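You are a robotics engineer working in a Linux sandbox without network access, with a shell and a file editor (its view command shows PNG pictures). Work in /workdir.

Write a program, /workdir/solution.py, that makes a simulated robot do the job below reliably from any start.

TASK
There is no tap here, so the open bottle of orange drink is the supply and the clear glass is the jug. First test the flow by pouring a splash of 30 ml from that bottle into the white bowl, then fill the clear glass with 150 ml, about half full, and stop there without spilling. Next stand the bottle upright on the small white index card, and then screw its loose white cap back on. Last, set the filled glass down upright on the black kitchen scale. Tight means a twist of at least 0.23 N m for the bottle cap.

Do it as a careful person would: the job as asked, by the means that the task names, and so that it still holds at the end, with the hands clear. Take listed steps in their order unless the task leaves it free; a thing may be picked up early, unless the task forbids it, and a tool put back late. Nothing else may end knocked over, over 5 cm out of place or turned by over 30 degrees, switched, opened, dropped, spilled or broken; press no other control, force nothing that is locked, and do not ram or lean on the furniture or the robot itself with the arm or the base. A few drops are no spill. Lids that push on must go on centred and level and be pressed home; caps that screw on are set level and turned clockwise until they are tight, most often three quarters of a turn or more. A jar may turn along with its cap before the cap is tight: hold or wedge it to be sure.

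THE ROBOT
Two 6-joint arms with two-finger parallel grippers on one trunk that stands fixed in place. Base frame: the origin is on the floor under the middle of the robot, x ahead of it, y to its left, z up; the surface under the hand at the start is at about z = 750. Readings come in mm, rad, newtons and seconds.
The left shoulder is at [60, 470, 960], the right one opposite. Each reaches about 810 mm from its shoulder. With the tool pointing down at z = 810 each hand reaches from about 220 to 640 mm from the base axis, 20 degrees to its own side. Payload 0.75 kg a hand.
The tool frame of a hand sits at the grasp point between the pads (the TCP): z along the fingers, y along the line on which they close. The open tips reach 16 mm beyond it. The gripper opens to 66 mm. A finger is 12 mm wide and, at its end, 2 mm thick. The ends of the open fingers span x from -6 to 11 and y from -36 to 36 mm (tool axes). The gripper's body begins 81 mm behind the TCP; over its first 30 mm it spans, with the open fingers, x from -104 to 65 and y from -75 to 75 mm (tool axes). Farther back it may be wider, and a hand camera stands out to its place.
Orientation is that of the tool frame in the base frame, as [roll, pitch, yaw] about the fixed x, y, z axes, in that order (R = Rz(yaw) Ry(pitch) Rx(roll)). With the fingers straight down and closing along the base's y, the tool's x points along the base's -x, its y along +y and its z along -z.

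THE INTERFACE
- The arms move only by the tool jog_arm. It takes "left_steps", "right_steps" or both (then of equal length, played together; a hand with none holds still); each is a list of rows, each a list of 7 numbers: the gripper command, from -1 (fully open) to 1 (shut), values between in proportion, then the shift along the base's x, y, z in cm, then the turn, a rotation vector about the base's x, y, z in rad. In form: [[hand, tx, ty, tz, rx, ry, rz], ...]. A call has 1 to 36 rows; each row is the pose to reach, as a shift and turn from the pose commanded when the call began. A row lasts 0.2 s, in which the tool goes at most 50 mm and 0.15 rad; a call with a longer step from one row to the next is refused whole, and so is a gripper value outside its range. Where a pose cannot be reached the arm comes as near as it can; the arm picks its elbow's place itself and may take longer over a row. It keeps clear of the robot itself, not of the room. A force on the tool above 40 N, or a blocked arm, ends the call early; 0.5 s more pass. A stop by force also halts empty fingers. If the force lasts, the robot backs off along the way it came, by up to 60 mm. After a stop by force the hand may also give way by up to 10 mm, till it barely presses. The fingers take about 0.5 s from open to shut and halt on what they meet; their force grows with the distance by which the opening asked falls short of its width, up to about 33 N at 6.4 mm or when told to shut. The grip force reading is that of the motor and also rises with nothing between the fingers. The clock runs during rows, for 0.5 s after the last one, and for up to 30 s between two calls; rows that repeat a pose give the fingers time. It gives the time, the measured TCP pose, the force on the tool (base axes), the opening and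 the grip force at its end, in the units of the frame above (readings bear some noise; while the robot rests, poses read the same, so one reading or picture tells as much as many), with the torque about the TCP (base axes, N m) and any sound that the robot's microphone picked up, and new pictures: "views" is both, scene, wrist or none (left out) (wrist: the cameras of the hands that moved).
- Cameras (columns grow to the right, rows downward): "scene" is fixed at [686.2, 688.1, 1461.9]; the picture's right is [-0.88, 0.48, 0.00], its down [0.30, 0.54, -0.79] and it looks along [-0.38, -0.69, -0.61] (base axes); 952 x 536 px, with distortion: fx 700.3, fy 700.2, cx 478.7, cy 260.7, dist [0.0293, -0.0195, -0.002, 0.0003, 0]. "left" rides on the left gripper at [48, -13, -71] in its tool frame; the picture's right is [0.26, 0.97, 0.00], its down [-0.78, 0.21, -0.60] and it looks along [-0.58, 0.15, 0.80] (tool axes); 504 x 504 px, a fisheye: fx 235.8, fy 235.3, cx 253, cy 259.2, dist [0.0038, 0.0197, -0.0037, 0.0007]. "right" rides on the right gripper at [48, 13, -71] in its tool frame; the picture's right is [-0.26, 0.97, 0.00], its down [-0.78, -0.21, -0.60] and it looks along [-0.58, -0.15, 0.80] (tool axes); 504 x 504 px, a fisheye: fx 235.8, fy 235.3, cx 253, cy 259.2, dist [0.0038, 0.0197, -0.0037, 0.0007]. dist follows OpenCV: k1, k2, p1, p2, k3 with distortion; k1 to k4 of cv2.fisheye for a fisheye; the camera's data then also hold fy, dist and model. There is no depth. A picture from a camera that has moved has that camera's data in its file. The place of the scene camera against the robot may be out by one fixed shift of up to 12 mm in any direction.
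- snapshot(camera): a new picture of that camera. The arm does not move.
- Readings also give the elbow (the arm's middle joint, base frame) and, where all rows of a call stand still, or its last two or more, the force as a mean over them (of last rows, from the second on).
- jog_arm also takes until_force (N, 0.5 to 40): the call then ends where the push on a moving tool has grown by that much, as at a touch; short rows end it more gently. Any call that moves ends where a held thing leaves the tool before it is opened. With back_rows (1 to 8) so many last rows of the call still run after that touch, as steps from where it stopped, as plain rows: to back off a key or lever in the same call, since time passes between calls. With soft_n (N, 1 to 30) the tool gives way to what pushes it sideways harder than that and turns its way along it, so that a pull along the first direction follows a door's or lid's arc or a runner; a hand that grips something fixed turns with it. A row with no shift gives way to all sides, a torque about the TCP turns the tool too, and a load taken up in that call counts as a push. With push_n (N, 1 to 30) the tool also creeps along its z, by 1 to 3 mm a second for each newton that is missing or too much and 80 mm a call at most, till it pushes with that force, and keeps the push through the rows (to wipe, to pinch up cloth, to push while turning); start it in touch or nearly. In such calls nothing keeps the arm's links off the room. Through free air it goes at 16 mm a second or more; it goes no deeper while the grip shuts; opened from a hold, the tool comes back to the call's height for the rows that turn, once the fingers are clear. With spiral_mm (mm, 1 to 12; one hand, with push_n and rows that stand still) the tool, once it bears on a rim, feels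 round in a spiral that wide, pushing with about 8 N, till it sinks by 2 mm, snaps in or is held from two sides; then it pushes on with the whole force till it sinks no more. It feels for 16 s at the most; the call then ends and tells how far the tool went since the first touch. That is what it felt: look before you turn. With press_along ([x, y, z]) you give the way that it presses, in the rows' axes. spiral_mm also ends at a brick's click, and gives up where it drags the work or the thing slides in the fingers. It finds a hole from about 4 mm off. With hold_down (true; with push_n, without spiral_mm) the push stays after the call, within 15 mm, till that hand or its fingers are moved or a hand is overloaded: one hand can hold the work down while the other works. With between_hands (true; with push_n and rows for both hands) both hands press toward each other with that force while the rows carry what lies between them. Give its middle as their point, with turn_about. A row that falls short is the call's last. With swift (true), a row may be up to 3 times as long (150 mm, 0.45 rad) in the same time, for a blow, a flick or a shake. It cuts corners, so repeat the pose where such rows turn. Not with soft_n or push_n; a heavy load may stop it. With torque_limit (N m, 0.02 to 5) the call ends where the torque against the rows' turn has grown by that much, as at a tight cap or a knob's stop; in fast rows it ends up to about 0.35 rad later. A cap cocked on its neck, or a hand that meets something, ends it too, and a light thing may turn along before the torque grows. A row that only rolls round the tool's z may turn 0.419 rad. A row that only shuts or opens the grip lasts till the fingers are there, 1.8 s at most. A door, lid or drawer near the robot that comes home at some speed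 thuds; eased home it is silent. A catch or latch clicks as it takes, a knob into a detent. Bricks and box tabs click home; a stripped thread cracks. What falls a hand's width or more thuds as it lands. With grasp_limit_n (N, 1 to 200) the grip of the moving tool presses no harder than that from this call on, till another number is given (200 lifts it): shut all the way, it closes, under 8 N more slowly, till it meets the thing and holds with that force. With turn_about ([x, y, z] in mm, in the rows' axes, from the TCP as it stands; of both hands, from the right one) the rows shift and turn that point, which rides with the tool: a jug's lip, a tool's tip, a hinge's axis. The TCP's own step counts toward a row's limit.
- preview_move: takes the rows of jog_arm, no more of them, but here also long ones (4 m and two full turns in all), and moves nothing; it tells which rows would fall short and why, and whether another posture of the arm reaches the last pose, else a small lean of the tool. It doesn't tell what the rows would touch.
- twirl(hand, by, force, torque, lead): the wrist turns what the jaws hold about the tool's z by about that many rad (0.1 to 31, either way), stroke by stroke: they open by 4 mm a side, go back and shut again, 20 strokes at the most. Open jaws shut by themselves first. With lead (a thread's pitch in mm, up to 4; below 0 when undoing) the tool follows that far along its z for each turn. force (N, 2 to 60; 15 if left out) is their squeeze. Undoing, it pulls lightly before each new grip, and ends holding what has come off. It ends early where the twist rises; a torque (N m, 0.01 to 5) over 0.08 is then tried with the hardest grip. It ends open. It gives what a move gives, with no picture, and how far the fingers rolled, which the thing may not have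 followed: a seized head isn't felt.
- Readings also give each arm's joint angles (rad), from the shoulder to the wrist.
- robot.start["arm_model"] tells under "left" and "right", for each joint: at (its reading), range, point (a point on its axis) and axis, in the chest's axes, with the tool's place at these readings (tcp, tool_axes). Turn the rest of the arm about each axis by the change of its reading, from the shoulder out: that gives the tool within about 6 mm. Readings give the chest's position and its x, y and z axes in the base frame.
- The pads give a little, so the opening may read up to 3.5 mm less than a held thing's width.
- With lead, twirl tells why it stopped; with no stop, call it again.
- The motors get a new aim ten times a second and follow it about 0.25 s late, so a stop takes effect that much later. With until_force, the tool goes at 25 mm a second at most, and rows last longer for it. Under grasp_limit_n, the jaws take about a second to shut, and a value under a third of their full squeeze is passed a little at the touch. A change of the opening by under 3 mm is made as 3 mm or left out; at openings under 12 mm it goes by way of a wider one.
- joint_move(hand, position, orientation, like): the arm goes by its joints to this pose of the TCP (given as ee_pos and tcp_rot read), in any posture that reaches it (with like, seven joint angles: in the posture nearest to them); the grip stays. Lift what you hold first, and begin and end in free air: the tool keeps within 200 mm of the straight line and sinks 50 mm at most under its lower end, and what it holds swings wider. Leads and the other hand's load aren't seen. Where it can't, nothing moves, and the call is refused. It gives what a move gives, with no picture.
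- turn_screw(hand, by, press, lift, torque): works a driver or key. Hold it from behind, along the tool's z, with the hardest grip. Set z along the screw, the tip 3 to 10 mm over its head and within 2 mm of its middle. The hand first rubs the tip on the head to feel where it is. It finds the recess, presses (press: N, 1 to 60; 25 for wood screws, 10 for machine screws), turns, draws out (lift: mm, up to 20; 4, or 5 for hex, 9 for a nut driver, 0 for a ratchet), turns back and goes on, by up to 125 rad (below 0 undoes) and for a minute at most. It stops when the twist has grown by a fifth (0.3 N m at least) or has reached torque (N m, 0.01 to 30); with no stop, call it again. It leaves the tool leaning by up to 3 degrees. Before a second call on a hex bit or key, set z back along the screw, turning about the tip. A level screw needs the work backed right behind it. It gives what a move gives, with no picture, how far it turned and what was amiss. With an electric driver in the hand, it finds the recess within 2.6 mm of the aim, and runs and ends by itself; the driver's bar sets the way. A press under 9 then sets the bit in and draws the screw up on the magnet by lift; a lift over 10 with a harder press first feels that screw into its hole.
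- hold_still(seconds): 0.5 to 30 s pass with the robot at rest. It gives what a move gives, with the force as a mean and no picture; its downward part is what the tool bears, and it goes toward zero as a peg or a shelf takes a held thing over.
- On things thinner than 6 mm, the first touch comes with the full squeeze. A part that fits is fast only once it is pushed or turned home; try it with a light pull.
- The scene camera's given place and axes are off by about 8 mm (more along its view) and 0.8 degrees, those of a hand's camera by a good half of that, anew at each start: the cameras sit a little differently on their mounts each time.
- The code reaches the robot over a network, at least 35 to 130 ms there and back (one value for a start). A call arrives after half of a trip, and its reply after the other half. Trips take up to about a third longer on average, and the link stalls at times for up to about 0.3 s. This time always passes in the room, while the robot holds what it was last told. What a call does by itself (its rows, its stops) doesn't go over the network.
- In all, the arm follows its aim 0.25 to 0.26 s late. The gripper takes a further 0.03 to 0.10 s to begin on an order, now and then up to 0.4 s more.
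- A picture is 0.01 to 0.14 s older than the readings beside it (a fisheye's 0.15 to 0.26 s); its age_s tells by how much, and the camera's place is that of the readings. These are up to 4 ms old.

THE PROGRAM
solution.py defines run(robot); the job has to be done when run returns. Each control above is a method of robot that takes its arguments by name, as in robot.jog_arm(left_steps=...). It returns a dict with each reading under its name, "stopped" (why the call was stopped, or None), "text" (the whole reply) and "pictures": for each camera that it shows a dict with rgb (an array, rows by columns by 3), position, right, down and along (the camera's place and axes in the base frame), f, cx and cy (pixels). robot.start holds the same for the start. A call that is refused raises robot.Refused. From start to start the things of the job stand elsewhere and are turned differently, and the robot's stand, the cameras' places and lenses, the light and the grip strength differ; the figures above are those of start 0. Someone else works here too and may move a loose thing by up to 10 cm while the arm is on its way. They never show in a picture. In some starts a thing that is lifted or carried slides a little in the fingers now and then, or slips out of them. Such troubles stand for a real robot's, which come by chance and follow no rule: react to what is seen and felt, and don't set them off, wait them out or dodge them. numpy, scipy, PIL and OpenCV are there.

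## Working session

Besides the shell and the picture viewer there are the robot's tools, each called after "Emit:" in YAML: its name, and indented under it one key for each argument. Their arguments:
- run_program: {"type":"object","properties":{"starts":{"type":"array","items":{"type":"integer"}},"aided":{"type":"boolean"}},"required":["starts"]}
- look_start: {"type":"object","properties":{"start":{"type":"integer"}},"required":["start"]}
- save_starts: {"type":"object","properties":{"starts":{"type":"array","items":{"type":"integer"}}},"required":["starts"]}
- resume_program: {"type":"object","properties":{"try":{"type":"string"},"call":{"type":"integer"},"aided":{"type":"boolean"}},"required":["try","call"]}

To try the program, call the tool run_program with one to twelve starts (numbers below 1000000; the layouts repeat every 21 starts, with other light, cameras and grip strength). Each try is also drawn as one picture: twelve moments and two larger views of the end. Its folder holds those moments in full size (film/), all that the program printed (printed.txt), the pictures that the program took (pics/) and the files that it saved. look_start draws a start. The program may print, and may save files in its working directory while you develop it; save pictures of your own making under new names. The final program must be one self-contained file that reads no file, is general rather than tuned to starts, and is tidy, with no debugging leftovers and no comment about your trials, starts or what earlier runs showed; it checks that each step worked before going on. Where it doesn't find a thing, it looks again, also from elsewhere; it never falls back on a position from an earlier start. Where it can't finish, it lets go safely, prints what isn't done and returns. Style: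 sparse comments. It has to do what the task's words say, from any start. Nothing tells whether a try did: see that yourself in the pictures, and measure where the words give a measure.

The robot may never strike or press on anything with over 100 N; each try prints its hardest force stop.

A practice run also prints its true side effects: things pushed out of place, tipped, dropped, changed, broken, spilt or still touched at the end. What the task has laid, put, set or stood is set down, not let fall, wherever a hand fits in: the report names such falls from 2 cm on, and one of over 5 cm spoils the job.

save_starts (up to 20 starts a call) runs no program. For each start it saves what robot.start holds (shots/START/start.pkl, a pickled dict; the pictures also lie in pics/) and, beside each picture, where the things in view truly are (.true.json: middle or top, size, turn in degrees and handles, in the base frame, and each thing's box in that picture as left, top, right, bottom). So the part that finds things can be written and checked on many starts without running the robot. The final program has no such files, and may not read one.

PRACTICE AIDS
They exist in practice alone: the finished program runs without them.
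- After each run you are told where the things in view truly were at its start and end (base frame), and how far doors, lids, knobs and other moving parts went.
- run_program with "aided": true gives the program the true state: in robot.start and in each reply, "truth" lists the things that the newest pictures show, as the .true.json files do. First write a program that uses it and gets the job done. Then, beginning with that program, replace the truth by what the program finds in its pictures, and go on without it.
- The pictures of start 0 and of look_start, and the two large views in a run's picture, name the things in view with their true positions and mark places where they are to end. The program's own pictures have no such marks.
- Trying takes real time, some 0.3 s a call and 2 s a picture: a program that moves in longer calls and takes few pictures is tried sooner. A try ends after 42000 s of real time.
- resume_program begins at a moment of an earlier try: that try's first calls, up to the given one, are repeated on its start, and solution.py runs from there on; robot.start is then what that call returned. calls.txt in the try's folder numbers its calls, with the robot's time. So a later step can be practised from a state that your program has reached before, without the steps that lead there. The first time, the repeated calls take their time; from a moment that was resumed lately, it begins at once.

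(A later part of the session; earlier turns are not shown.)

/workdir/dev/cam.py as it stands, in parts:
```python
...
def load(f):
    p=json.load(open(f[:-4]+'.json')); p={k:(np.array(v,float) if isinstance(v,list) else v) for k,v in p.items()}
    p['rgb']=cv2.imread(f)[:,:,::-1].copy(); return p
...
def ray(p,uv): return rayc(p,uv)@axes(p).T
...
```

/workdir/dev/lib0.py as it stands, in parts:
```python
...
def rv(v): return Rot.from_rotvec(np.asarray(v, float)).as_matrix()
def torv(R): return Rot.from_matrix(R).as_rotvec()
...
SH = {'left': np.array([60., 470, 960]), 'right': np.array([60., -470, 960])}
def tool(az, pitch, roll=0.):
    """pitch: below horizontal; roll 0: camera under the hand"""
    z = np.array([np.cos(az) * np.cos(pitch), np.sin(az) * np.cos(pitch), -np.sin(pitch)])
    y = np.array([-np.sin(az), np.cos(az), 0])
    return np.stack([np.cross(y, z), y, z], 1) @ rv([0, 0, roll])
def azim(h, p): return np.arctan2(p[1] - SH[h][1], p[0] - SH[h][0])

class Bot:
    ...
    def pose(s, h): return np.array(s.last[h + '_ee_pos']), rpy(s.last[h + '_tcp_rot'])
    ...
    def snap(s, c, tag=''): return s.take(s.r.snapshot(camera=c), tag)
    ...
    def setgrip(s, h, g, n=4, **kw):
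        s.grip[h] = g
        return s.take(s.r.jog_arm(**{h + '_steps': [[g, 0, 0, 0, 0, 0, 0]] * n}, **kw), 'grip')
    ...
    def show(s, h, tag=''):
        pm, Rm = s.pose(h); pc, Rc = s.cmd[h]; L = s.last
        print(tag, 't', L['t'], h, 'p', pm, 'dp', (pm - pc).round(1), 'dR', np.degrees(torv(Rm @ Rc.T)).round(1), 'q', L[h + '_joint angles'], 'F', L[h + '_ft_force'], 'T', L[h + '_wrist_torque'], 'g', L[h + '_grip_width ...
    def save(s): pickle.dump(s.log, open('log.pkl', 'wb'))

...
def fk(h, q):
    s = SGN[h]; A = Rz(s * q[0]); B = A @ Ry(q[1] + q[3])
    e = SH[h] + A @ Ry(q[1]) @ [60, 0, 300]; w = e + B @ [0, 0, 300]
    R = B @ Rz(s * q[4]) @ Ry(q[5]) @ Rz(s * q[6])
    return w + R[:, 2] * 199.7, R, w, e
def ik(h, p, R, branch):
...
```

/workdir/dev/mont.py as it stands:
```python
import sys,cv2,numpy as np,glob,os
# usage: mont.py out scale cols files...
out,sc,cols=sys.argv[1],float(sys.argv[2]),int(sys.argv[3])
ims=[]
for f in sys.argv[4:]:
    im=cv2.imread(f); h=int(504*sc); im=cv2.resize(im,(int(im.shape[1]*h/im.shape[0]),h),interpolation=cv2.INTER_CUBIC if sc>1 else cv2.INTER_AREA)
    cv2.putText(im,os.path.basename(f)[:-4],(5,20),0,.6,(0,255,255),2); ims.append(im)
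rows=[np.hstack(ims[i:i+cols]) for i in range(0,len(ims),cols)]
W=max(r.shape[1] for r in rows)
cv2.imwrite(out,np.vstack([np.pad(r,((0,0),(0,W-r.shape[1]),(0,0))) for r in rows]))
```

View /workdir/view/a.png

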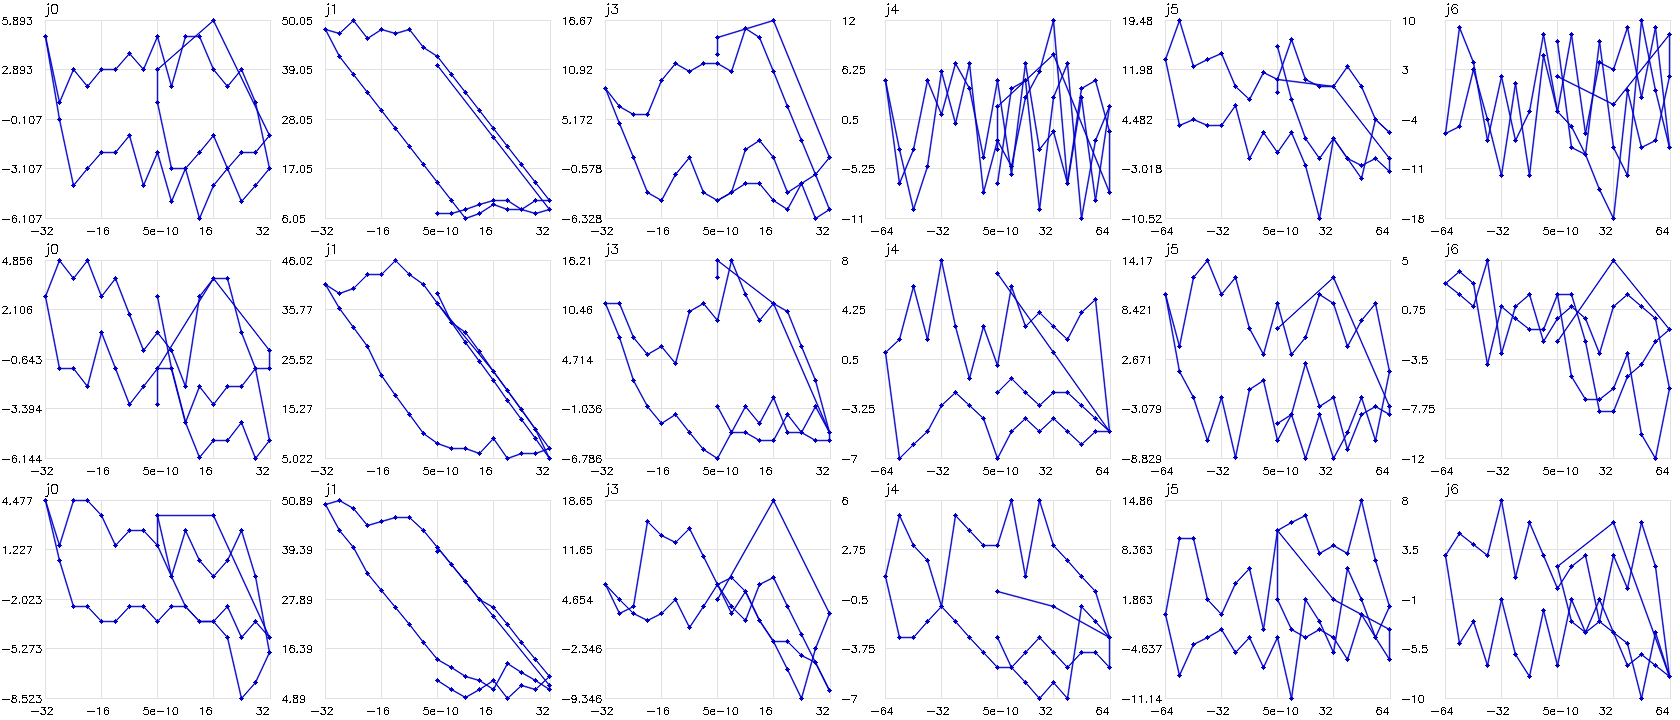

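```bash
cd /workdir; cat >> dev/lib0.py <<'E'

def _init_servo(s):
    if not hasattr(s, 'off'):
        s.off = {h: {1: np.array([-3, 7, 0, -4, -4, -3, -3]) * 1e-3, -1: np.array([3, 46, 0, 10, 4, 10, 3]) * 1e-3} for h in SH}
        s.fl = []
def _qpath(s, h, qs, **kw):
    _init_servo(s)
    q0 = np.array(s.last[h + '_joint angles']); qc = ik(h, *s.cmd[h], np.sign(q0[5]))
    if qc is None: qc = q0
    cur = q0 - qc; out = []; d = np.zeros(7); ref = q0.copy(); off = s.off[h]
    for q in qs:
        mv = np.abs(q - ref) > 0.0012
        d[mv] = np.sign(q - ref)[mv]; ref[mv] = q[mv]
        cur = np.where(d > 0, off[1], np.where(d < 0, off[-1], cur))
        out.append(np.where(d == 0, qc, q - cur))
    full = []; prev = qc
    for q in out:
        a, b = fk(h, prev), fk(h, q)
        n = int(np.ceil(max(np.linalg.norm(a[0] - b[0]) / 47, np.linalg.norm(torv(a[1] @ b[1].T)) / .14, 1)))
        full += [prev + (q - prev) * (i + 1) / n for i in range(n)]; prev = q
    full.append(full[-1])
    for i in range(0, len(full), 36):
        r = s.qrows(h, full[i:i + 36], **kw)
        if r['stopped']: s.cmd[h] = s.pose(h); return r
    q1 = np.array(s.last[h + '_joint angles'])
    s.fl.append((h, q0, q1, out[-1], d.copy(), s.last[h + '_grip_width']))
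    for j in range(7):
        if d[j]:
            e = (q1[j] - out[-1][j]) - off[int(d[j])][j]
            if abs(q1[j] - q0[j]) > 0.001 or e * d[j] < 0:
                off[int(d[j])][j] += 0.8 * e; off[-int(d[j])][j] += 0.3 * e
    return r
Bot.qpath = _qpath
def _line(s, h, p, R=None, v=25., w=0.08, it=3, tol=1.0, about=None, **kw):
    p0, R0 = s.pose(h); p = np.array(p, float); R = R0 if R is None else R
    br = np.sign(s.last[h + '_joint angles'][5]); wv = torv(R @ R0.T); a = np.zeros(3) if about is None else np.array(about, float)
    n = int(np.ceil(max(np.linalg.norm(p - p0) / v, np.linalg.norm(wv) / w, 1))); qs = []
    bias = np.array(s.last[h + '_joint angles']) - ik(h, p0, R0, br)
    for i in range(1, n + 1):
        u = i / n; u = 0.5 * u + 0.5 * (3 * u * u - 2 * u ** 3); Ri = rv(wv * u) @ R0
        qs.append(ik(h, (p0 + R0 @ a) * (1 - u) + (p + R @ a) * u - Ri @ a, Ri, br) + bias)
    r = s.qpath(h, qs, **kw)
    for k in range(it):
        pm, Rm = s.pose(h)
        if r['stopped'] or (np.linalg.norm(pm - p) < tol and np.linalg.norm(torv(R @ Rm.T)) < 0.012): break
        r = s.qpath(h, [ik(h, p, R, br) + np.array(s.last[h + '_joint angles']) - ik(h, pm, Rm, br)])
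    pm, Rm = s.pose(h); s.err = (pm - p).round(1), np.degrees(torv(Rm @ R.T)).round(1), k if it else 0
    return r
Bot.line = _line
def _show(s, h, tag=''):
    L = s.last
    print(tag, 't', L['t'], h[0], L[h + '_ee_pos'], 'err', *getattr(s, 'err', ''), 'F', L[h + '_ft_force'], 'T', L[h + '_wrist_torque'], 'g', L[h + '_grip_width'], L[h + '_grip_force'])
Bot.show = _show
def _tr(s, n='sports drink bottle'):
    t = s.truth[n]; print('   truth', {k: v for k, v in t.items() if k not in ('name', 'size', 'box')})
Bot.tr = _tr
def _save(s): pickle.dump(s.log, open('log.pkl', 'wb')); pickle.dump(getattr(s, 'fl', []), open('fl.pkl', 'wb'))
Bot.save = _save
import warnings; warnings.simplefilter('ignore')
E
cat > dev/e3.py <<'E'
def run(robot):
    b = Bot(robot)
    B = np.array(b.truth['sports drink bottle']['centre']); G = np.array(b.truth['tumbler']['centre'])
    az = azim('left', B); d = np.array([np.cos(az), np.sin(az), 0])
    N = np.array([B[0], B[1], 944.]); R = tool(az, 0.02)
    b.jm('left', N - d * 120 + [0, 0, 80], R, -1)
    b.line('left', N - d * 60, R); b.show('left')
    az2 = azim('right', B); d2 = np.array([np.cos(az2), np.sin(az2), 0])
    b.jm('right', N - d2 * 120 + [0, 0, 60], tool(az2, 0.3), -1)
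    b.line('right', N - d2 * 70 + [0, 0, 20], tool(az2, 0.3)); b.show('right')
    b.line('left', N, R, v=10); b.show('left'); b.snap('right', 'h')
    b.setgrip('left', 1.); b.show('left'); b.snap('left', 'g'); b.snap('right', 'h'); b.tr()
    b.line('left', N + [0, 0, 30], R, v=10); b.show('left'); b.snap('right', 'h'); b.tr()
    for a in (20, 40, 55):
        b.line('left', N + [0, 0, 30], R @ rv([0, 0, np.radians(a)]), w=0.05); b.show('left'); b.snap('right', 'h'); b.tr()
    b.snap('left', 'g')
    b.save()
E
cat dev/lib0.py dev/e3.py > solution.py
```

```text
(no output)
```

Emit:
run_program:
  starts: [2]
  aided: true

```text
start 2: the program ran to its end; ended at 39 s after 32 calls; force stops 0; side effects: orange drink tipped; orange drink is still touched; picture: runs/007_start2/film.png
truly, at the start (base frame, mm): sports drink bottle middle [493.0, -27.0, 852.0], turned 30.0 degrees; cereal bowl middle [347.0, 347.0, 784.0], turned -168.0 degrees; tumbler middle [488.0, 177.0, 796.0], turned -16.0 degrees; index card middle [496.0, -176.0, 751.0], turned -75.0 degrees; kitchen scale middle [340.0, 73.0, 759.0], turned 0.0 degrees; bottle cap middle [380.0, -90.0, 757.0], turned -90.0 degrees; kitchen scale tare button middle [395.0, -13.0, 769.0], slid to -0.0 (shut 0.0, open 2.0)
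truly, at the end (base frame, mm): sports drink bottle middle [549.0, 19.0, 921.0], turned 25.0 degrees; cereal bowl middle [347.0, 347.0, 784.0], turned -168.0 degrees; tumbler middle [488.0, 177.0, 796.0], turned -16.0 degrees; index card middle [496.0, -176.0, 751.0], turned -75.0 degrees; kitchen scale middle [340.0, 73.0, 759.0], turned 0.0 degrees; kitchen scale tare button middle [395.0, -13.0, 769.0], slid to -0.0 (shut 0.0, open 2.0); bottle cap middle [380.0, -90.0, 757.0], turned -90.0 degrees; right sunglasses arm middle [711.0, -44.0, 773.0], turned to 0.0 degrees (shut 0.0, open 90.0); left sunglasses arm middle [696.0, 77.0, 773.0], turned to -0.0 degrees (shut 0.0, open 82.0); paracord middle [603.0, -265.0, 753.0]; beaded sleeve middle [675.0, -201.0, 758.0], turned 130.0 degrees; lighter middle [679.0, -197.0, 758.0], turned 130.0 degrees; gas lever middle [698.0, -171.0, 758.0], slid to -0.0 (shut 0.0, open 3.0); spark wheel middle [705.0, -172.0, 758.0], turned to 0.0 degrees (shut 0.0, open 360.0); paracord middle [580.0, 203.0, 753.0]; shaker lid middle [656.0, 248.0, 831.0], turned -70.0 degrees
truly, parts that move: kitchen scale tare button slides from 0 (shut) to 2 (open) mm: -0 at the start, -0 to -0 on the way, -0 at the end; salt dial turns from 0 (shut) to 90 (open) degrees: 0 at the start, 0 to 0 on the way, 0 at the end; pepper dial turns from 0 (shut) to 90 (open) degrees: 90 at the start, 90 to 90 on the way, 90 at the end; left sunglasses arm turns from 0 (shut) to 82 (open) degrees: -0 at the start, -0 to -0 on the way, -0 at the end; right sunglasses arm turns from 0 (shut) to 90 (open) degrees: 0 at the start, 0 to 0 on the way, 0 at the end; gas lever slides from 0 (shut) to 3 (open) mm: -0 at the start, -0 to -0 on the way, -0 at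 the end; spark wheel turns from 0 (shut) to 360 (open) degrees: 0 at the start, 0 to 0 on the way, 0 at the end
 t 8.6 l [453.1, 17.9, 945.2] err [-0.5 -0.3  1.2] [ 0.1  0.3 -0.2] 2 F [8.0, -11.9, -9.9] T [-0.34, -0.27, 0.09] g 66.0 0.0
 t 16.6 r [444.3, -76.6, 965.5] err [0.2 0.5 1.5] [-0.1 -0.2  0.1] 2 F [8.7, 9.0, -8.7] T [0.24, -0.36, 0.04] g 66.0 0.1
 t 18.9 l [493.4, -26.9, 944.0] err [0.4 0.1 0. ] [-0.3  0.1  0.1] 0 F [-12.9, 16.7, 4.7] T [-0.21, -0.19, -0.2] g 65.8 0.0
 t 20.9 l [493.5, -28.2, 945.0] err [0.4 0.1 0. ] [-0.3  0.1  0.1] 0 F [-7.5, 9.0, 3.5] T [-0.29, -0.24, 0.09] g 36.1 33.2
   truth {'centre': [490.0, -30.0, 853.0], 'yaw': 30.0, 'tilt': 2, 'foot_top_z': [749.0, 956.0]}
 t 24.8 l [492.3, -27.4, 974.2] err [-0.7 -0.4  0.2] [ 0.2 -0.3 -0.2] 2 F [7.9, -7.3, -15.2] T [-0.31, -0.3, -0.08] g 33.6 32.9
   truth {'centre': [488.0, -32.0, 879.0], 'yaw': 31.0, 'tilt': 1, 'foot_top_z': [777.0, 982.0]}
 t 30.3 l [493.4, -26.2, 970.1] err [ 0.4  0.8 -3.9] [0.1 0.9 0.2] 2 F [13.3, -17.1, -15.4] T [-0.51, -0.1, 0.03] g 33.6 33.0
   truth {'centre': [512.0, -9.0, 881.0], 'yaw': 31.0, 'tilt': 19, 'foot_top_z': [772.0, 990.0]}
 t 36.1 l [492.7, -26.8, 974.7] err [-0.3  0.2  0.7] [-0.2  0.2 -0.1] 2 F [13.4, -17.4, -10.8] T [0.12, 0.67, 0.11] g 33.6 32.9
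   truth {'centre': [536.0, 8.0, 902.0], 'yaw': 29.0, 'tilt': 39, 'foot_top_z': [798.0, 1006.0]}
 t 38.3 l [492.4, -27.1, 974.6] err [-0.6 -0.1  0.6] [-0.4  0.1  0. ] 0 F [-11.6, 13.7, -0.2] T [-0.32, 0.53, 0.09] g 33.6 33.3
   truth {'centre': [549.0, 19.0, 920.0], 'yaw': 25.0, 'tilt': 54, 'foot_top_z': [828.0, 1013.0]}
```

```bash
cd /workdir; P=runs/007_start2/pics; python3 dev/mont.py view/a.jpg 1.1 3 $(ls $P/*.png | grep -v scene | tail -n +3 | sed -n '1p;2p;4p;6,8p')
```

```text
(no output)
```

View /workdir/view/a.jpg

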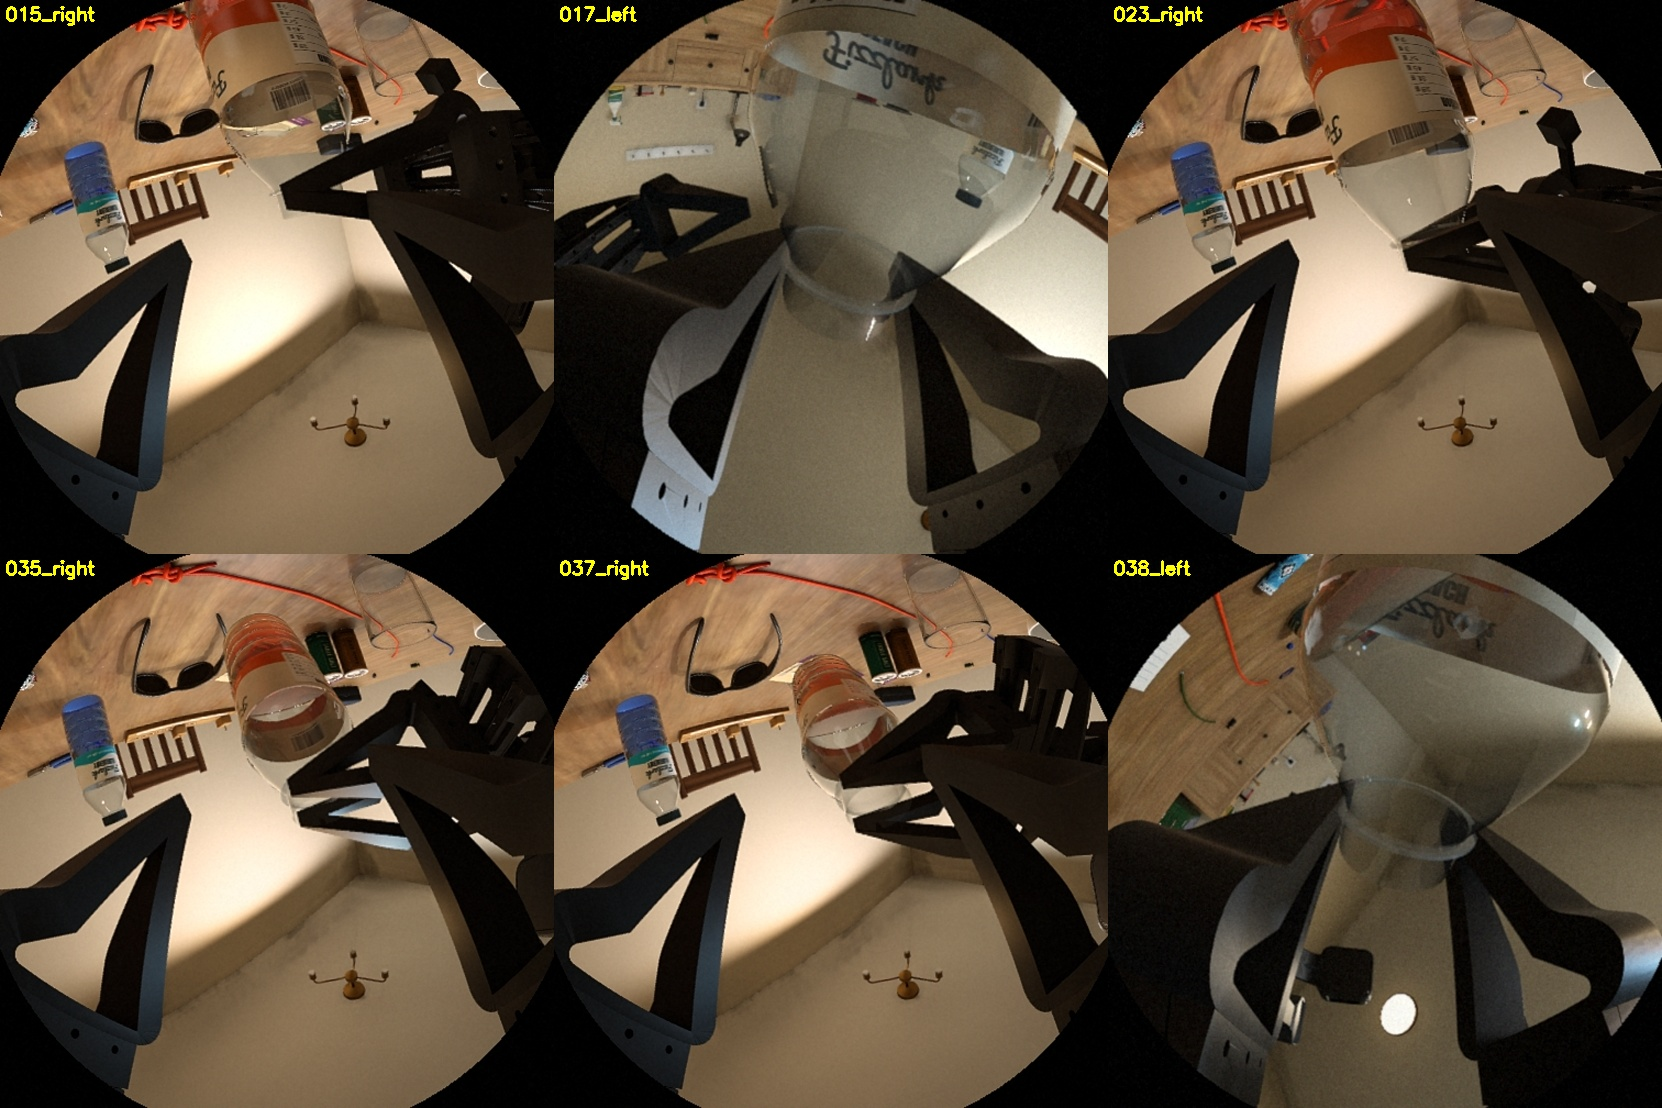

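```bash
cd /workdir; cat > dev/t4.py <<'E'
import sys; sys.path.insert(0,'dev')
from cam import *
def tri(obs):
    A=np.zeros((3,3));b=np.zeros(3)
    for s,uv in obs:
        p=load(f'shots/{s}/pics/000_scene.png'); d=ray(p,uv); M=np.eye(3)-np.outer(d,d); A+=M; b+=M@p['position']
    return np.linalg.solve(A,b).round()
print('front right top corner',tri([(6,(10,249)),(7,(195,272)),(8,(262,137)),(0,(400,92)),(5,(151,116)),(11,(48,296))]))
print('front left top corner',tri([(6,(786,141)),(7,(849,149)),(9,(687,108)),(11,(648,132)),(3,(384,153)),(4,(513,63))]))
E
python3 dev/t4.py
cat > dev/e4.py <<'E'
def run(robot):
    b = Bot(robot)
    B = np.array(b.truth['sports drink bottle']['centre']); G = np.array(b.truth['tumbler']['centre']); W = np.array(b.truth['cereal bowl']['centre'])
    az = azim('left', B) - 0.35; d = np.array([np.cos(az), np.sin(az), 0]); pit = 0.25
    N = np.array([B[0], B[1], 947.]); R = tool(az, pit, np.pi)
    print(ik('left', N, R, 1).round(2))
    b.jm('left', N - d * 100 + [0, 0, 80], R, 1); b.snap('left')
    b.line('left', N - R[:, 2] * 60, R); b.show('left'); b.snap('left')
    b.line('left', N, R, v=10); b.show('left'); b.snap('left')
    b.setgrip('left', 1.); b.show('left'); b.snap('left', 'g'); b.tr()
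    b.line('left', N + [0, 0, 120], R, v=10); b.show('left'); b.snap('left'); b.tr()
    az = -1.55; d = np.array([np.cos(az), np.sin(az), 0]); R = tool(az, pit, np.pi); e = np.array([-d[1], d[0], 0])
    P = np.array([W[0], W[1], 1067.]) - e * 20
    print(ik('left', P, R, 1).round(2))
    b.line('left', P, R); b.show('left'); b.snap('left'); b.tr()
    for a, z in ((45, 1020), (70, 950), (76, 920)):
        P[2] = z; Ra = rv(-d * np.radians(a)) @ R; print(ik('left', P, Ra, 1).round(2))
        b.line('left', P, Ra, w=0.05); b.show('left'); b.snap('left'); b.tr()
    b.snap('scene')
    b.save()
E
cat dev/lib0.py dev/e4.py > solution.py
```

```text
front right top corner [ 159. -612.  836.]
front left top corner [179. 590. 843.]
```

Emit:
run_program:
  starts: [2]
  aided: true

```text
start 2: the program crashed; ended at 0 s after 1 calls; force stops 0; side effects: none; picture: runs/008_start2/film.png
truly, at the start (base frame, mm): sports drink bottle middle [493.0, -27.0, 852.0], turned 30.0 degrees; cereal bowl middle [347.0, 347.0, 784.0], turned -168.0 degrees; tumbler middle [488.0, 177.0, 796.0], turned -16.0 degrees; index card middle [496.0, -176.0, 751.0], turned -75.0 degrees; kitchen scale middle [340.0, 73.0, 759.0], turned 0.0 degrees; bottle cap middle [380.0, -90.0, 757.0], turned -90.0 degrees; kitchen scale tare button middle [395.0, -13.0, 769.0], slid to -0.0 (shut 0.0, open 2.0)
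truly, at the end (base frame, mm): sports drink bottle middle [493.0, -27.0, 852.0], turned 30.0 degrees; cereal bowl middle [347.0, 347.0, 784.0], turned -168.0 degrees; tumbler middle [488.0, 177.0, 796.0], turned -16.0 degrees; index card middle [496.0, -176.0, 751.0], turned -75.0 degrees; kitchen scale middle [340.0, 73.0, 759.0], turned 0.0 degrees; bottle cap middle [380.0, -90.0, 757.0], turned -90.0 degrees; kitchen scale tare button middle [395.0, -13.0, 769.0], slid to -0.0 (shut 0.0, open 2.0)
truly, parts that move: kitchen scale tare button slides from 0 (shut) to 2 (open) mm: -0 at the start, -0 to -0 on the way, -0 at the end
[0.72 0.66 0.   1.49 2.09 0.55 0.85]
Traceback (most recent call last):
  File "solution.py", line 176, in run
    b.jm('left', N - d * 100 + [0, 0, 80], R, 1); b.snap('left')
    ~~~~^^^^^^^^^^^^^^^^^^^^^^^^^^^^^^^^^^^^^^^^
  File "solution.py", line 89, in _jm
    q = ik(h, p, R, br); return s.jmove(h, p, R, like=[float(x) for x in q])
                                ~~~~~~~^^^^^^^^^^^^^^^^^^^^^^^^^^^^^^^^^^^^^
  File "solution.py", line 62, in jmove
    r = s.take(s.r.joint_move(hand=h, position=[float(x) for x in p], orientation=[float(x) for x in torpy(R)], **kw), 'jm')
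               ~~~~~~~~~~~~~~^^^^^^^^^^^^^^^^^^^^^^^^^^^^^^^^^^^^^^^^^^^^^^^^^^^^^^^^^^^^^^^^^^^^^^^^^^^^^^^^^^^^^^^^
Refused: it found no way there; nothing moved
```

```bash
cd /workdir; cat >> dev/lib0.py <<'E'
def _jpath(s, h, q, v=40., w=0.12):
    q0 = np.array(s.last[h + '_joint angles']); q = np.array(q, float)
    F = [fk(h, q0 + (q - q0) * u) for u in np.linspace(0, 1, 21)]
    n = int(np.ceil(20 * max(max(np.linalg.norm(a[0] - b[0]) / v, np.linalg.norm(torv(a[1] @ b[1].T)) / w) for a, b in zip(F, F[1:])))) + 1
    n = max(n, int(np.abs(q - q0).max() / 0.12))
    return s.qpath(h, [q0 + (q - q0) * (0.7 * u + 0.3 * (3 * u * u - 2 * u ** 3)) for u in np.arange(1, n + 1) / n])
Bot.jpath = _jpath
E
python3 - <<'E'
s=open('dev/e4.py').read()
s=s.replace("    b.jm('left', N - d * 100 + [0, 0, 80], R, 1); b.snap('left')","    b.jpath('right', [0.2, 0.1, 0, 1.3, 0, 1.7, 0])\n    b.jpath('left', ik('left', N - d * 100 + [0, 0, 100], R, 1)); b.show('left'); b.snap('left')")
open('dev/e4.py','w').write(s)
E
cat dev/lib0.py dev/e4.py > solution.py
```

```text
(no output)
```

Emit:
run_program:
  starts: [2]
  aided: true

```text
start 2: the program ran to its end; ended at 49 s after 36 calls; force stops 0; side effects: orange drink tipped; orange drink is still touched; picture: runs/009_start2/film.png
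truly, at the start (base frame, mm): sports drink bottle middle [493.0, -27.0, 852.0], turned 30.0 degrees; cereal bowl middle [347.0, 347.0, 784.0], turned -168.0 degrees; tumbler middle [488.0, 177.0, 796.0], turned -16.0 degrees; index card middle [496.0, -176.0, 751.0], turned -75.0 degrees; kitchen scale middle [340.0, 73.0, 759.0], turned 0.0 degrees; bottle cap middle [380.0, -90.0, 757.0], turned -90.0 degrees; kitchen scale tare button middle [395.0, -13.0, 769.0], slid to -0.0 (shut 0.0, open 2.0)
truly, at the end (base frame, mm): sports drink bottle middle [231.0, 339.0, 891.0], turned 44.0 degrees; cereal bowl middle [347.0, 347.0, 784.0], turned -168.0 degrees; tumbler middle [488.0, 177.0, 796.0], turned -16.0 degrees; index card middle [496.0, -176.0, 751.0], turned -75.0 degrees; kitchen scale middle [340.0, 73.0, 759.0], turned 0.0 degrees; paracord middle [580.0, 203.0, 753.0]; paracord offcut middle [516.0, 576.0, 752.0]; paracord offcut middle [521.0, -406.0, 752.0]; kitchen scale tare button middle [395.0, -13.0, 769.0], slid to -0.0 (shut 0.0, open 2.0); paracord middle [603.0, -265.0, 753.0]; black plunger middle [574.0, -621.0, 756.0], slid to -0.0 (shut 0.0, open 4.0); cord lock middle [585.0, -619.0, 756.0], turned -75.0 degrees
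truly, parts that move: kitchen scale tare button slides from 0 (shut) to 2 (open) mm: -0 at the start, -0 to -0 on the way, -0 at the end; black plunger slides from 0 (shut) to 4 (open) mm: -0 at the start, -0 to -0 on the way, -0 at the end; salt dial turns from 0 (shut) to 90 (open) degrees: 0 at the start, 0 to 0 on the way, 0 at the end; pepper dial turns from 0 (shut) to 90 (open) degrees: 90 at the start, 90 to 90 on the way, 90 at the end; left sunglasses arm turns from 0 (shut) to 82 (open) degrees: -0 at the start, -0 to -0 on the way, -0 at the end; right sunglasses arm turns from 0 (shut) to 90 (open) degrees: 0 at the start, 0 to 0 on the way, 0 at the end; gas lever slides from 0 (shut) to 3 (open) mm: -0 at the start, -0 to -0 on the way, -0 at the end; spark wheel turns from 0 (shut) to 360 (open) degrees: 0 at the start, 0 to 0 on the way, 0 at the end
[0.72 0.66 0.   1.49 2.09 0.55 0.85]
 t 8.9 l [457.7, 69.0, 1052.7] err F [0.6, -3.0, 5.0] T [-0.1, -0.03, -0.33] g 66.0 0.1
 t 14.1 l [471.8, 27.7, 959.4] err [-0.4  0.4 -2.4] [ 0.2 -0.  -0.2] 2 F [2.9, 0.1, 4.8] T [0.05, 0.06, 0.06] g 66.0 0.0
 t 19.4 l [492.5, -26.6, 942.6] err [-0.5  0.4 -4.4] [0.4 0.2 0.1] 2 F [4.3, -1.8, 3.5] T [-0.17, -0.09, -0.35] g 66.0 0.1
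 t 21.2 l [493.2, -26.0, 942.6] err [-0.5  0.4 -4.4] [0.4 0.2 0.1] 2 F [2.8, -1.8, 2.8] T [-0.41, -0.14, -0.2] g 41.9 33.0
   truth {'centre': [492.0, -27.0, 852.0], 'yaw': 31.0, 'tilt': 1, 'foot_top_z': [750.0, 955.0]}
 t 28.1 l [492.6, -26.6, 1066.2] err [-0.4  0.4 -0.8] [ 0.3  0.3 -0.1] 2 F [13.9, -14.2, -8.5] T [0.13, -0.07, 0.26] g 34.6 33.0
   truth {'centre': [494.0, -29.0, 970.0], 'yaw': 33.0, 'tilt': 1, 'foot_top_z': [867.0, 1073.0]}
[-0.26 -0.16  0.    2.25  1.23  1.65  1.01]
 t 34.6 l [326.7, 346.7, 1067.2] err [-0.3  0.1  0.2] [ 0.2 -0.  -0.1] 2 F [-8.9, 0.1, -5.2] T [-0.23, 0.07, -0.32] g 34.6 33.2
   truth {'centre': [324.0, 343.0, 969.0], 'yaw': 13.0, 'tilt': 1, 'foot_top_z': [866.0, 1071.0]}
[-0.23  0.08  0.    2.22  1.17  1.74  1.58]
 t 42.1 l [328.8, 346.0, 1023.2] err [ 1.8 -0.6  3.2] [-0.7 -1.2  0.3] 2 F [11.1, 1.7, -10.9] T [0.5, -0.46, 0.18] g 34.6 33.1
   truth {'centre': [261.0, 338.0, 951.0], 'yaw': 18.0, 'tilt': 44, 'foot_top_z': [848.0, 1053.0]}
[-0.23  0.35  0.    2.24  1.15  1.72  1.74]
 t 46.3 l [326.9, 346.3, 950.2] err [-0.1 -0.3  0.2] [-0.2 -0.  -0.1] 1 F [-6.9, 0.7, -0.2] T [-0.26, -0.49, -0.4] g 34.6 32.9
   truth {'centre': [234.0, 339.0, 913.0], 'yaw': 35.0, 'tilt': 70, 'foot_top_z': [838.0, 988.0]}
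[-0.22  0.46  0.    2.23  1.14  1.71  1.74]
 t 49.1 l [326.6, 346.0, 919.3] err [-0.4 -0.6 -0.7] [ 0.1 -0.6 -0.1] 1 F [-10.3, -2.7, 0.1] T [0.55, -0.57, 0.2] g 34.6 33.2
   truth {'centre': [231.0, 339.0, 891.0], 'yaw': 44.0, 'tilt': 75, 'foot_top_z': [824.0, 958.0]}
```

```bash
cd /workdir; P=runs/009_start2/pics; python3 dev/mont.py view/a.jpg 1.0 3 $(ls $P/*.png | grep -v scene | tail -n +3 | sed -n '1,2p;4,6p;9p'); tail -4 runs/009_start2/calls.txt
```

```text
33 48.0 s jog_arm
34 49.1 s jog_arm
35 49.3 s snapshot
36 49.4 s snapshot
```

View /workdir/view/a.jpg

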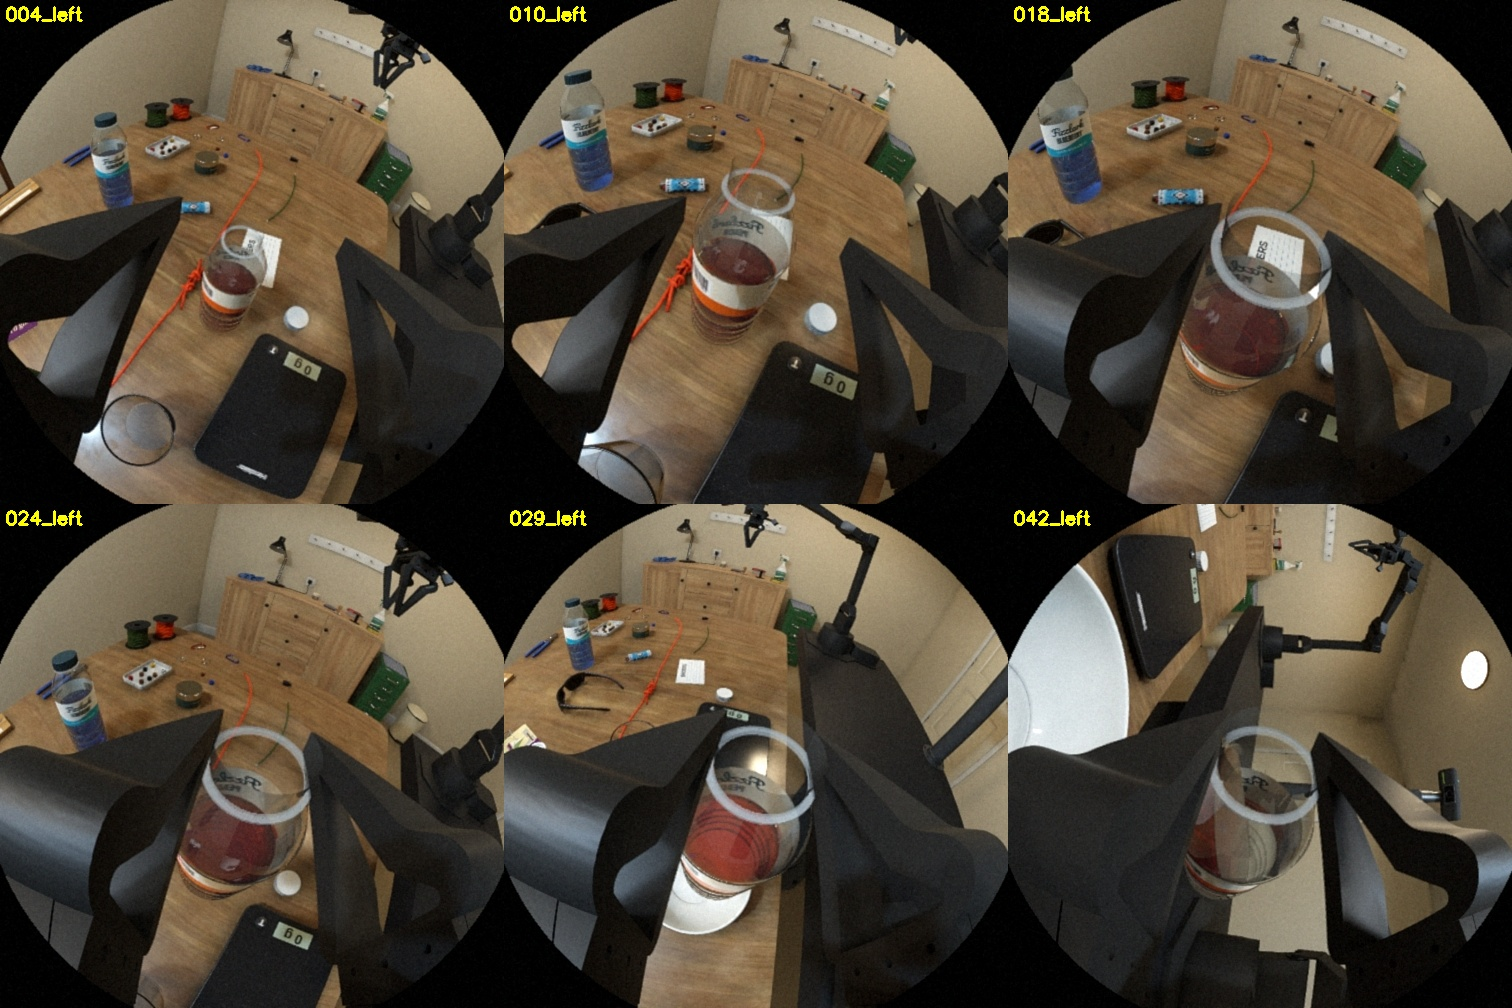

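```bash
cd /workdir; cat > dev/e5.py <<'E'
def run(robot):
    b = Bot(robot); _init_servo(b)
    W = np.array([347, 347, 784.]); pit = 0.25
    b.off['left'][1][1] += 0.012; b.off['left'][-1][1] += 0.012
    az2 = azim('right', W) - 0.1; d2 = np.array([np.cos(az2), np.sin(az2), 0])
    Rr = tool(az2, 1.3); Pr = SH['right'] + d2 * 610 + [0, 0, 0]
    b.jpath('right', ik('right', Pr + [0, 0, 30] - d2 * 50, Rr, 1)); b.line('right', Pr, Rr); b.show('right')
    az = -1.55; d = np.array([np.cos(az), np.sin(az), 0]); R = tool(az, pit, np.pi); e = np.array([-d[1], d[0], 0])
    P = np.array([W[0], W[1], 915.]) - e * 20 - d * 20
    for a in np.arange(78, 88, 1.):
        Ra = rv(-d * np.radians(a)) @ R
        b.line('left', P, Ra, w=0.05, it=2 if a == 78 else 0); b.show('left', a); b.snap('left'); b.snap('right'); b.tr()
    b.snap('scene')
    b.line('left', P, rv(-d * np.radians(78)) @ R, w=0.05, it=0); b.snap('left'); b.snap('right')
    b.save()
E
cat dev/lib0.py dev/e5.py > solution.py
```

```text
(no output)
```

Emit:
resume_program:
  try: "runs/009_start2"
  call: 34
  aided: true

```text
start 2: the program ran to its end; ended at 74 s after 39 calls; force stops 0; side effects: orange drink tipped; orange drink is still touched; picture: runs/010_start2/film.png
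truly, at the start (base frame, mm): sports drink bottle middle [493.0, -27.0, 852.0], turned 30.0 degrees; cereal bowl middle [347.0, 347.0, 784.0], turned -168.0 degrees; tumbler middle [488.0, 177.0, 796.0], turned -16.0 degrees; index card middle [496.0, -176.0, 751.0], turned -75.0 degrees; kitchen scale middle [340.0, 73.0, 759.0], turned 0.0 degrees; bottle cap middle [380.0, -90.0, 757.0], turned -90.0 degrees; kitchen scale tare button middle [395.0, -13.0, 769.0], slid to -0.0 (shut 0.0, open 2.0)
truly, at the end (base frame, mm): sports drink bottle middle [229.0, 359.0, 894.0], turned 49.0 degrees; cereal bowl middle [347.0, 347.0, 784.0], turned -168.0 degrees; tumbler middle [488.0, 177.0, 796.0], turned -16.0 degrees; index card middle [496.0, -176.0, 751.0], turned -75.0 degrees; kitchen scale middle [340.0, 73.0, 759.0], turned 0.0 degrees; kitchen scale tare button middle [395.0, -13.0, 769.0], slid to -0.0 (shut 0.0, open 2.0); bottle cap middle [380.0, -90.0, 757.0], turned -90.0 degrees; pepper dial middle [626.0, 286.0, 830.0], turned to 90.0 degrees (shut 0.0, open 90.0); shaker lid middle [626.0, 286.0, 831.0], turned -52.0 degrees; paracord offcut middle [516.0, 576.0, 752.0]; pepper shaker middle [626.0, 286.0, 791.0], turned -52.0 degrees; paracord middle [580.0, 203.0, 753.0]; shaker lid middle [656.0, 248.0, 831.0], turned -70.0 degrees; salt dial middle [657.0, 248.0, 830.0], turned to 0.0 degrees (shut 0.0, open 90.0); salt shaker middle [656.0, 248.0, 791.0], turned -70.0 degrees; left sunglasses arm middle [696.0, 77.0, 773.0], turned to -0.0 degrees (shut 0.0, open 82.0)
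truly, parts that move: kitchen scale tare button slides from 0 (shut) to 2 (open) mm: -0 at the start, -0 to -0 on the way, -0 at the end; black plunger slides from 0 (shut) to 4 (open) mm: -0 at the start, -0 to -0 on the way, -0 at the end; salt dial turns from 0 (shut) to 90 (open) degrees: 0 at the start, 0 to 0 on the way, 0 at the end; pepper dial turns from 0 (shut) to 90 (open) degrees: 90 at the start, 90 to 90 on the way, 90 at the end; left sunglasses arm turns from 0 (shut) to 82 (open) degrees: -0 at the start, -0 to -0 on the way, -0 at the end; right sunglasses arm turns from 0 (shut) to 90 (open) degrees: 0 at the start, 0 to 0 on the way, 0 at the end; gas lever slides from 0 (shut) to 3 (open) mm: -0 at the start, -0 to -0 on the way, -0 at the end; spark wheel turns from 0 (shut) to 360 (open) degrees: 0 at the start, 0 to 0 on the way, 0 at the end
 t 55.7 r [318.1, 82.2, 960.6] err [-0.5 -0.3  0.6] [ 0.1 -0.2  0.1] 1 F [-15.4, -31.9, -8.3] T [0.39, -0.08, 0.02] g 66.0 0.0
78.0 t 58.9 l [328.5, 367.1, 915.2] err [1.9 0.5 0.2] [ 0.  -0.6  0. ] 1 F [5.8, -0.3, 1.4] T [-0.41, -0.39, -0.01] g 34.6 32.6
   truth {'centre': [232.0, 359.0, 890.0], 'yaw': 48.0, 'tilt': 77, 'foot_top_z': [825.0, 954.0]}
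79.0 t 60.2 l [326.9, 367.3, 914.8] err [ 0.3  0.7 -0.2] [-0.2  0.   0.1] 0 F [4.9, 2.0, -1.7] T [0.26, -0.66, 0.21] g 34.6 33.1
   truth {'centre': [230.0, 359.0, 892.0], 'yaw': 52.0, 'tilt': 79, 'foot_top_z': [830.0, 954.0]}
80.0 t 61.5 l [325.5, 365.7, 914.8] err [-1.1 -0.9 -0.2] [ 0.1  0.1 -0.2] 0 F [4.3, 1.3, -2.9] T [0.09, -0.7, 0.2] g 34.6 32.6
   truth {'centre': [228.0, 358.0, 893.0], 'yaw': 55.0, 'tilt': 80, 'foot_top_z': [833.0, 953.0]}
81.0 t 62.9 l [326.4, 368.3, 914.6] err [-0.2  1.7 -0.4] [ 0.3 -0.2  0.3] 0 F [-10.0, -4.2, 0.5] T [0.53, -0.64, 0.09] g 34.6 33.2
   truth {'centre': [229.0, 359.0, 895.0], 'yaw': 57.0, 'tilt': 80, 'foot_top_z': [835.0, 954.0]}
82.0 t 64.2 l [326.9, 366.5, 914.7] err [ 0.3 -0.1 -0.3] [ 0.  -0.   0.2] 0 F [-11.1, -2.4, 0.5] T [0.51, -0.65, 0.05] g 34.6 33.4
   truth {'centre': [229.0, 358.0, 897.0], 'yaw': 60.0, 'tilt': 82, 'foot_top_z': [840.0, 954.0]}
83.0 t 65.5 l [327.1, 365.6, 915.0] err [ 0.5 -1.   0. ] [-0.3  0.2  0.1] 0 F [-11.6, -1.7, 1.7] T [0.55, -0.64, 0.04] g 34.6 33.2
   truth {'centre': [229.0, 357.0, 899.0], 'yaw': 64.0, 'tilt': 83, 'foot_top_z': [844.0, 954.0]}
84.0 t 66.9 l [326.4, 366.3, 914.8] err [-0.2 -0.3 -0.2] [ 0.1  0.3 -0.1] 0 F [-8.4, -4.4, 0.2] T [0.21, -0.57, 0.2] g 34.6 32.9
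   truth {'centre': [228.0, 358.0, 900.0], 'yaw': 68.0, 'tilt': 84, 'foot_top_z': [847.0, 954.0]}
85.0 t 68.2 l [327.2, 366.1, 915.8] err [ 0.6 -0.5  0.8] [-0.1 -0.1  0.1] 0 F [-9.1, -2.7, 1.0] T [0.53, -0.58, 0.05] g 34.6 33.1
   truth {'centre': [229.0, 357.0, 902.0], 'yaw': 70.0, 'tilt': 84, 'foot_top_z': [850.0, 955.0]}
86.0 t 69.8 l [327.0, 366.3, 916.1] err [ 0.4 -0.3  1.1] [-0.1  0.2 -0. ] 0 F [-7.3, -3.6, 1.4] T [0.42, -0.62, 0.31] g 34.4 32.9
   truth {'centre': [229.0, 358.0, 905.0], 'yaw': 75.0, 'tilt': 86, 'foot_top_z': [855.0, 955.0]}
87.0 t 71.1 l [326.6, 367.4, 915.3] err [0.  0.8 0.3] [-0.   0.1 -0.1] 0 F [-5.8, -4.2, 1.7] T [0.45, -0.54, 0.32] g 34.4 32.9
   truth {'centre': [228.0, 359.0, 906.0], 'yaw': 79.0, 'tilt': 87, 'foot_top_z': [857.0, 954.0]}
```

```bash
cd /workdir; P=runs/010_start2/pics; ls $P | grep png | tr '\n' ' '; python3 dev/mont.py view/a.jpg 0.9 4 $(ls $P/*left.png | tail -n 8) $(ls $P/*right.png | tail -n 4)
```

```text
051_left.png 052_right.png 054_left.png 055_right.png 057_left.png 058_right.png 060_left.png 061_right.png 064_left.png 065_right.png 067_left.png 068_right.png 070_left.png 071_right.png 073_left.png 074_right.png 077_left.png 078_right.png 080_left.png 081_right.png 082_scene.png 084_left.png 085_right.png 
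```

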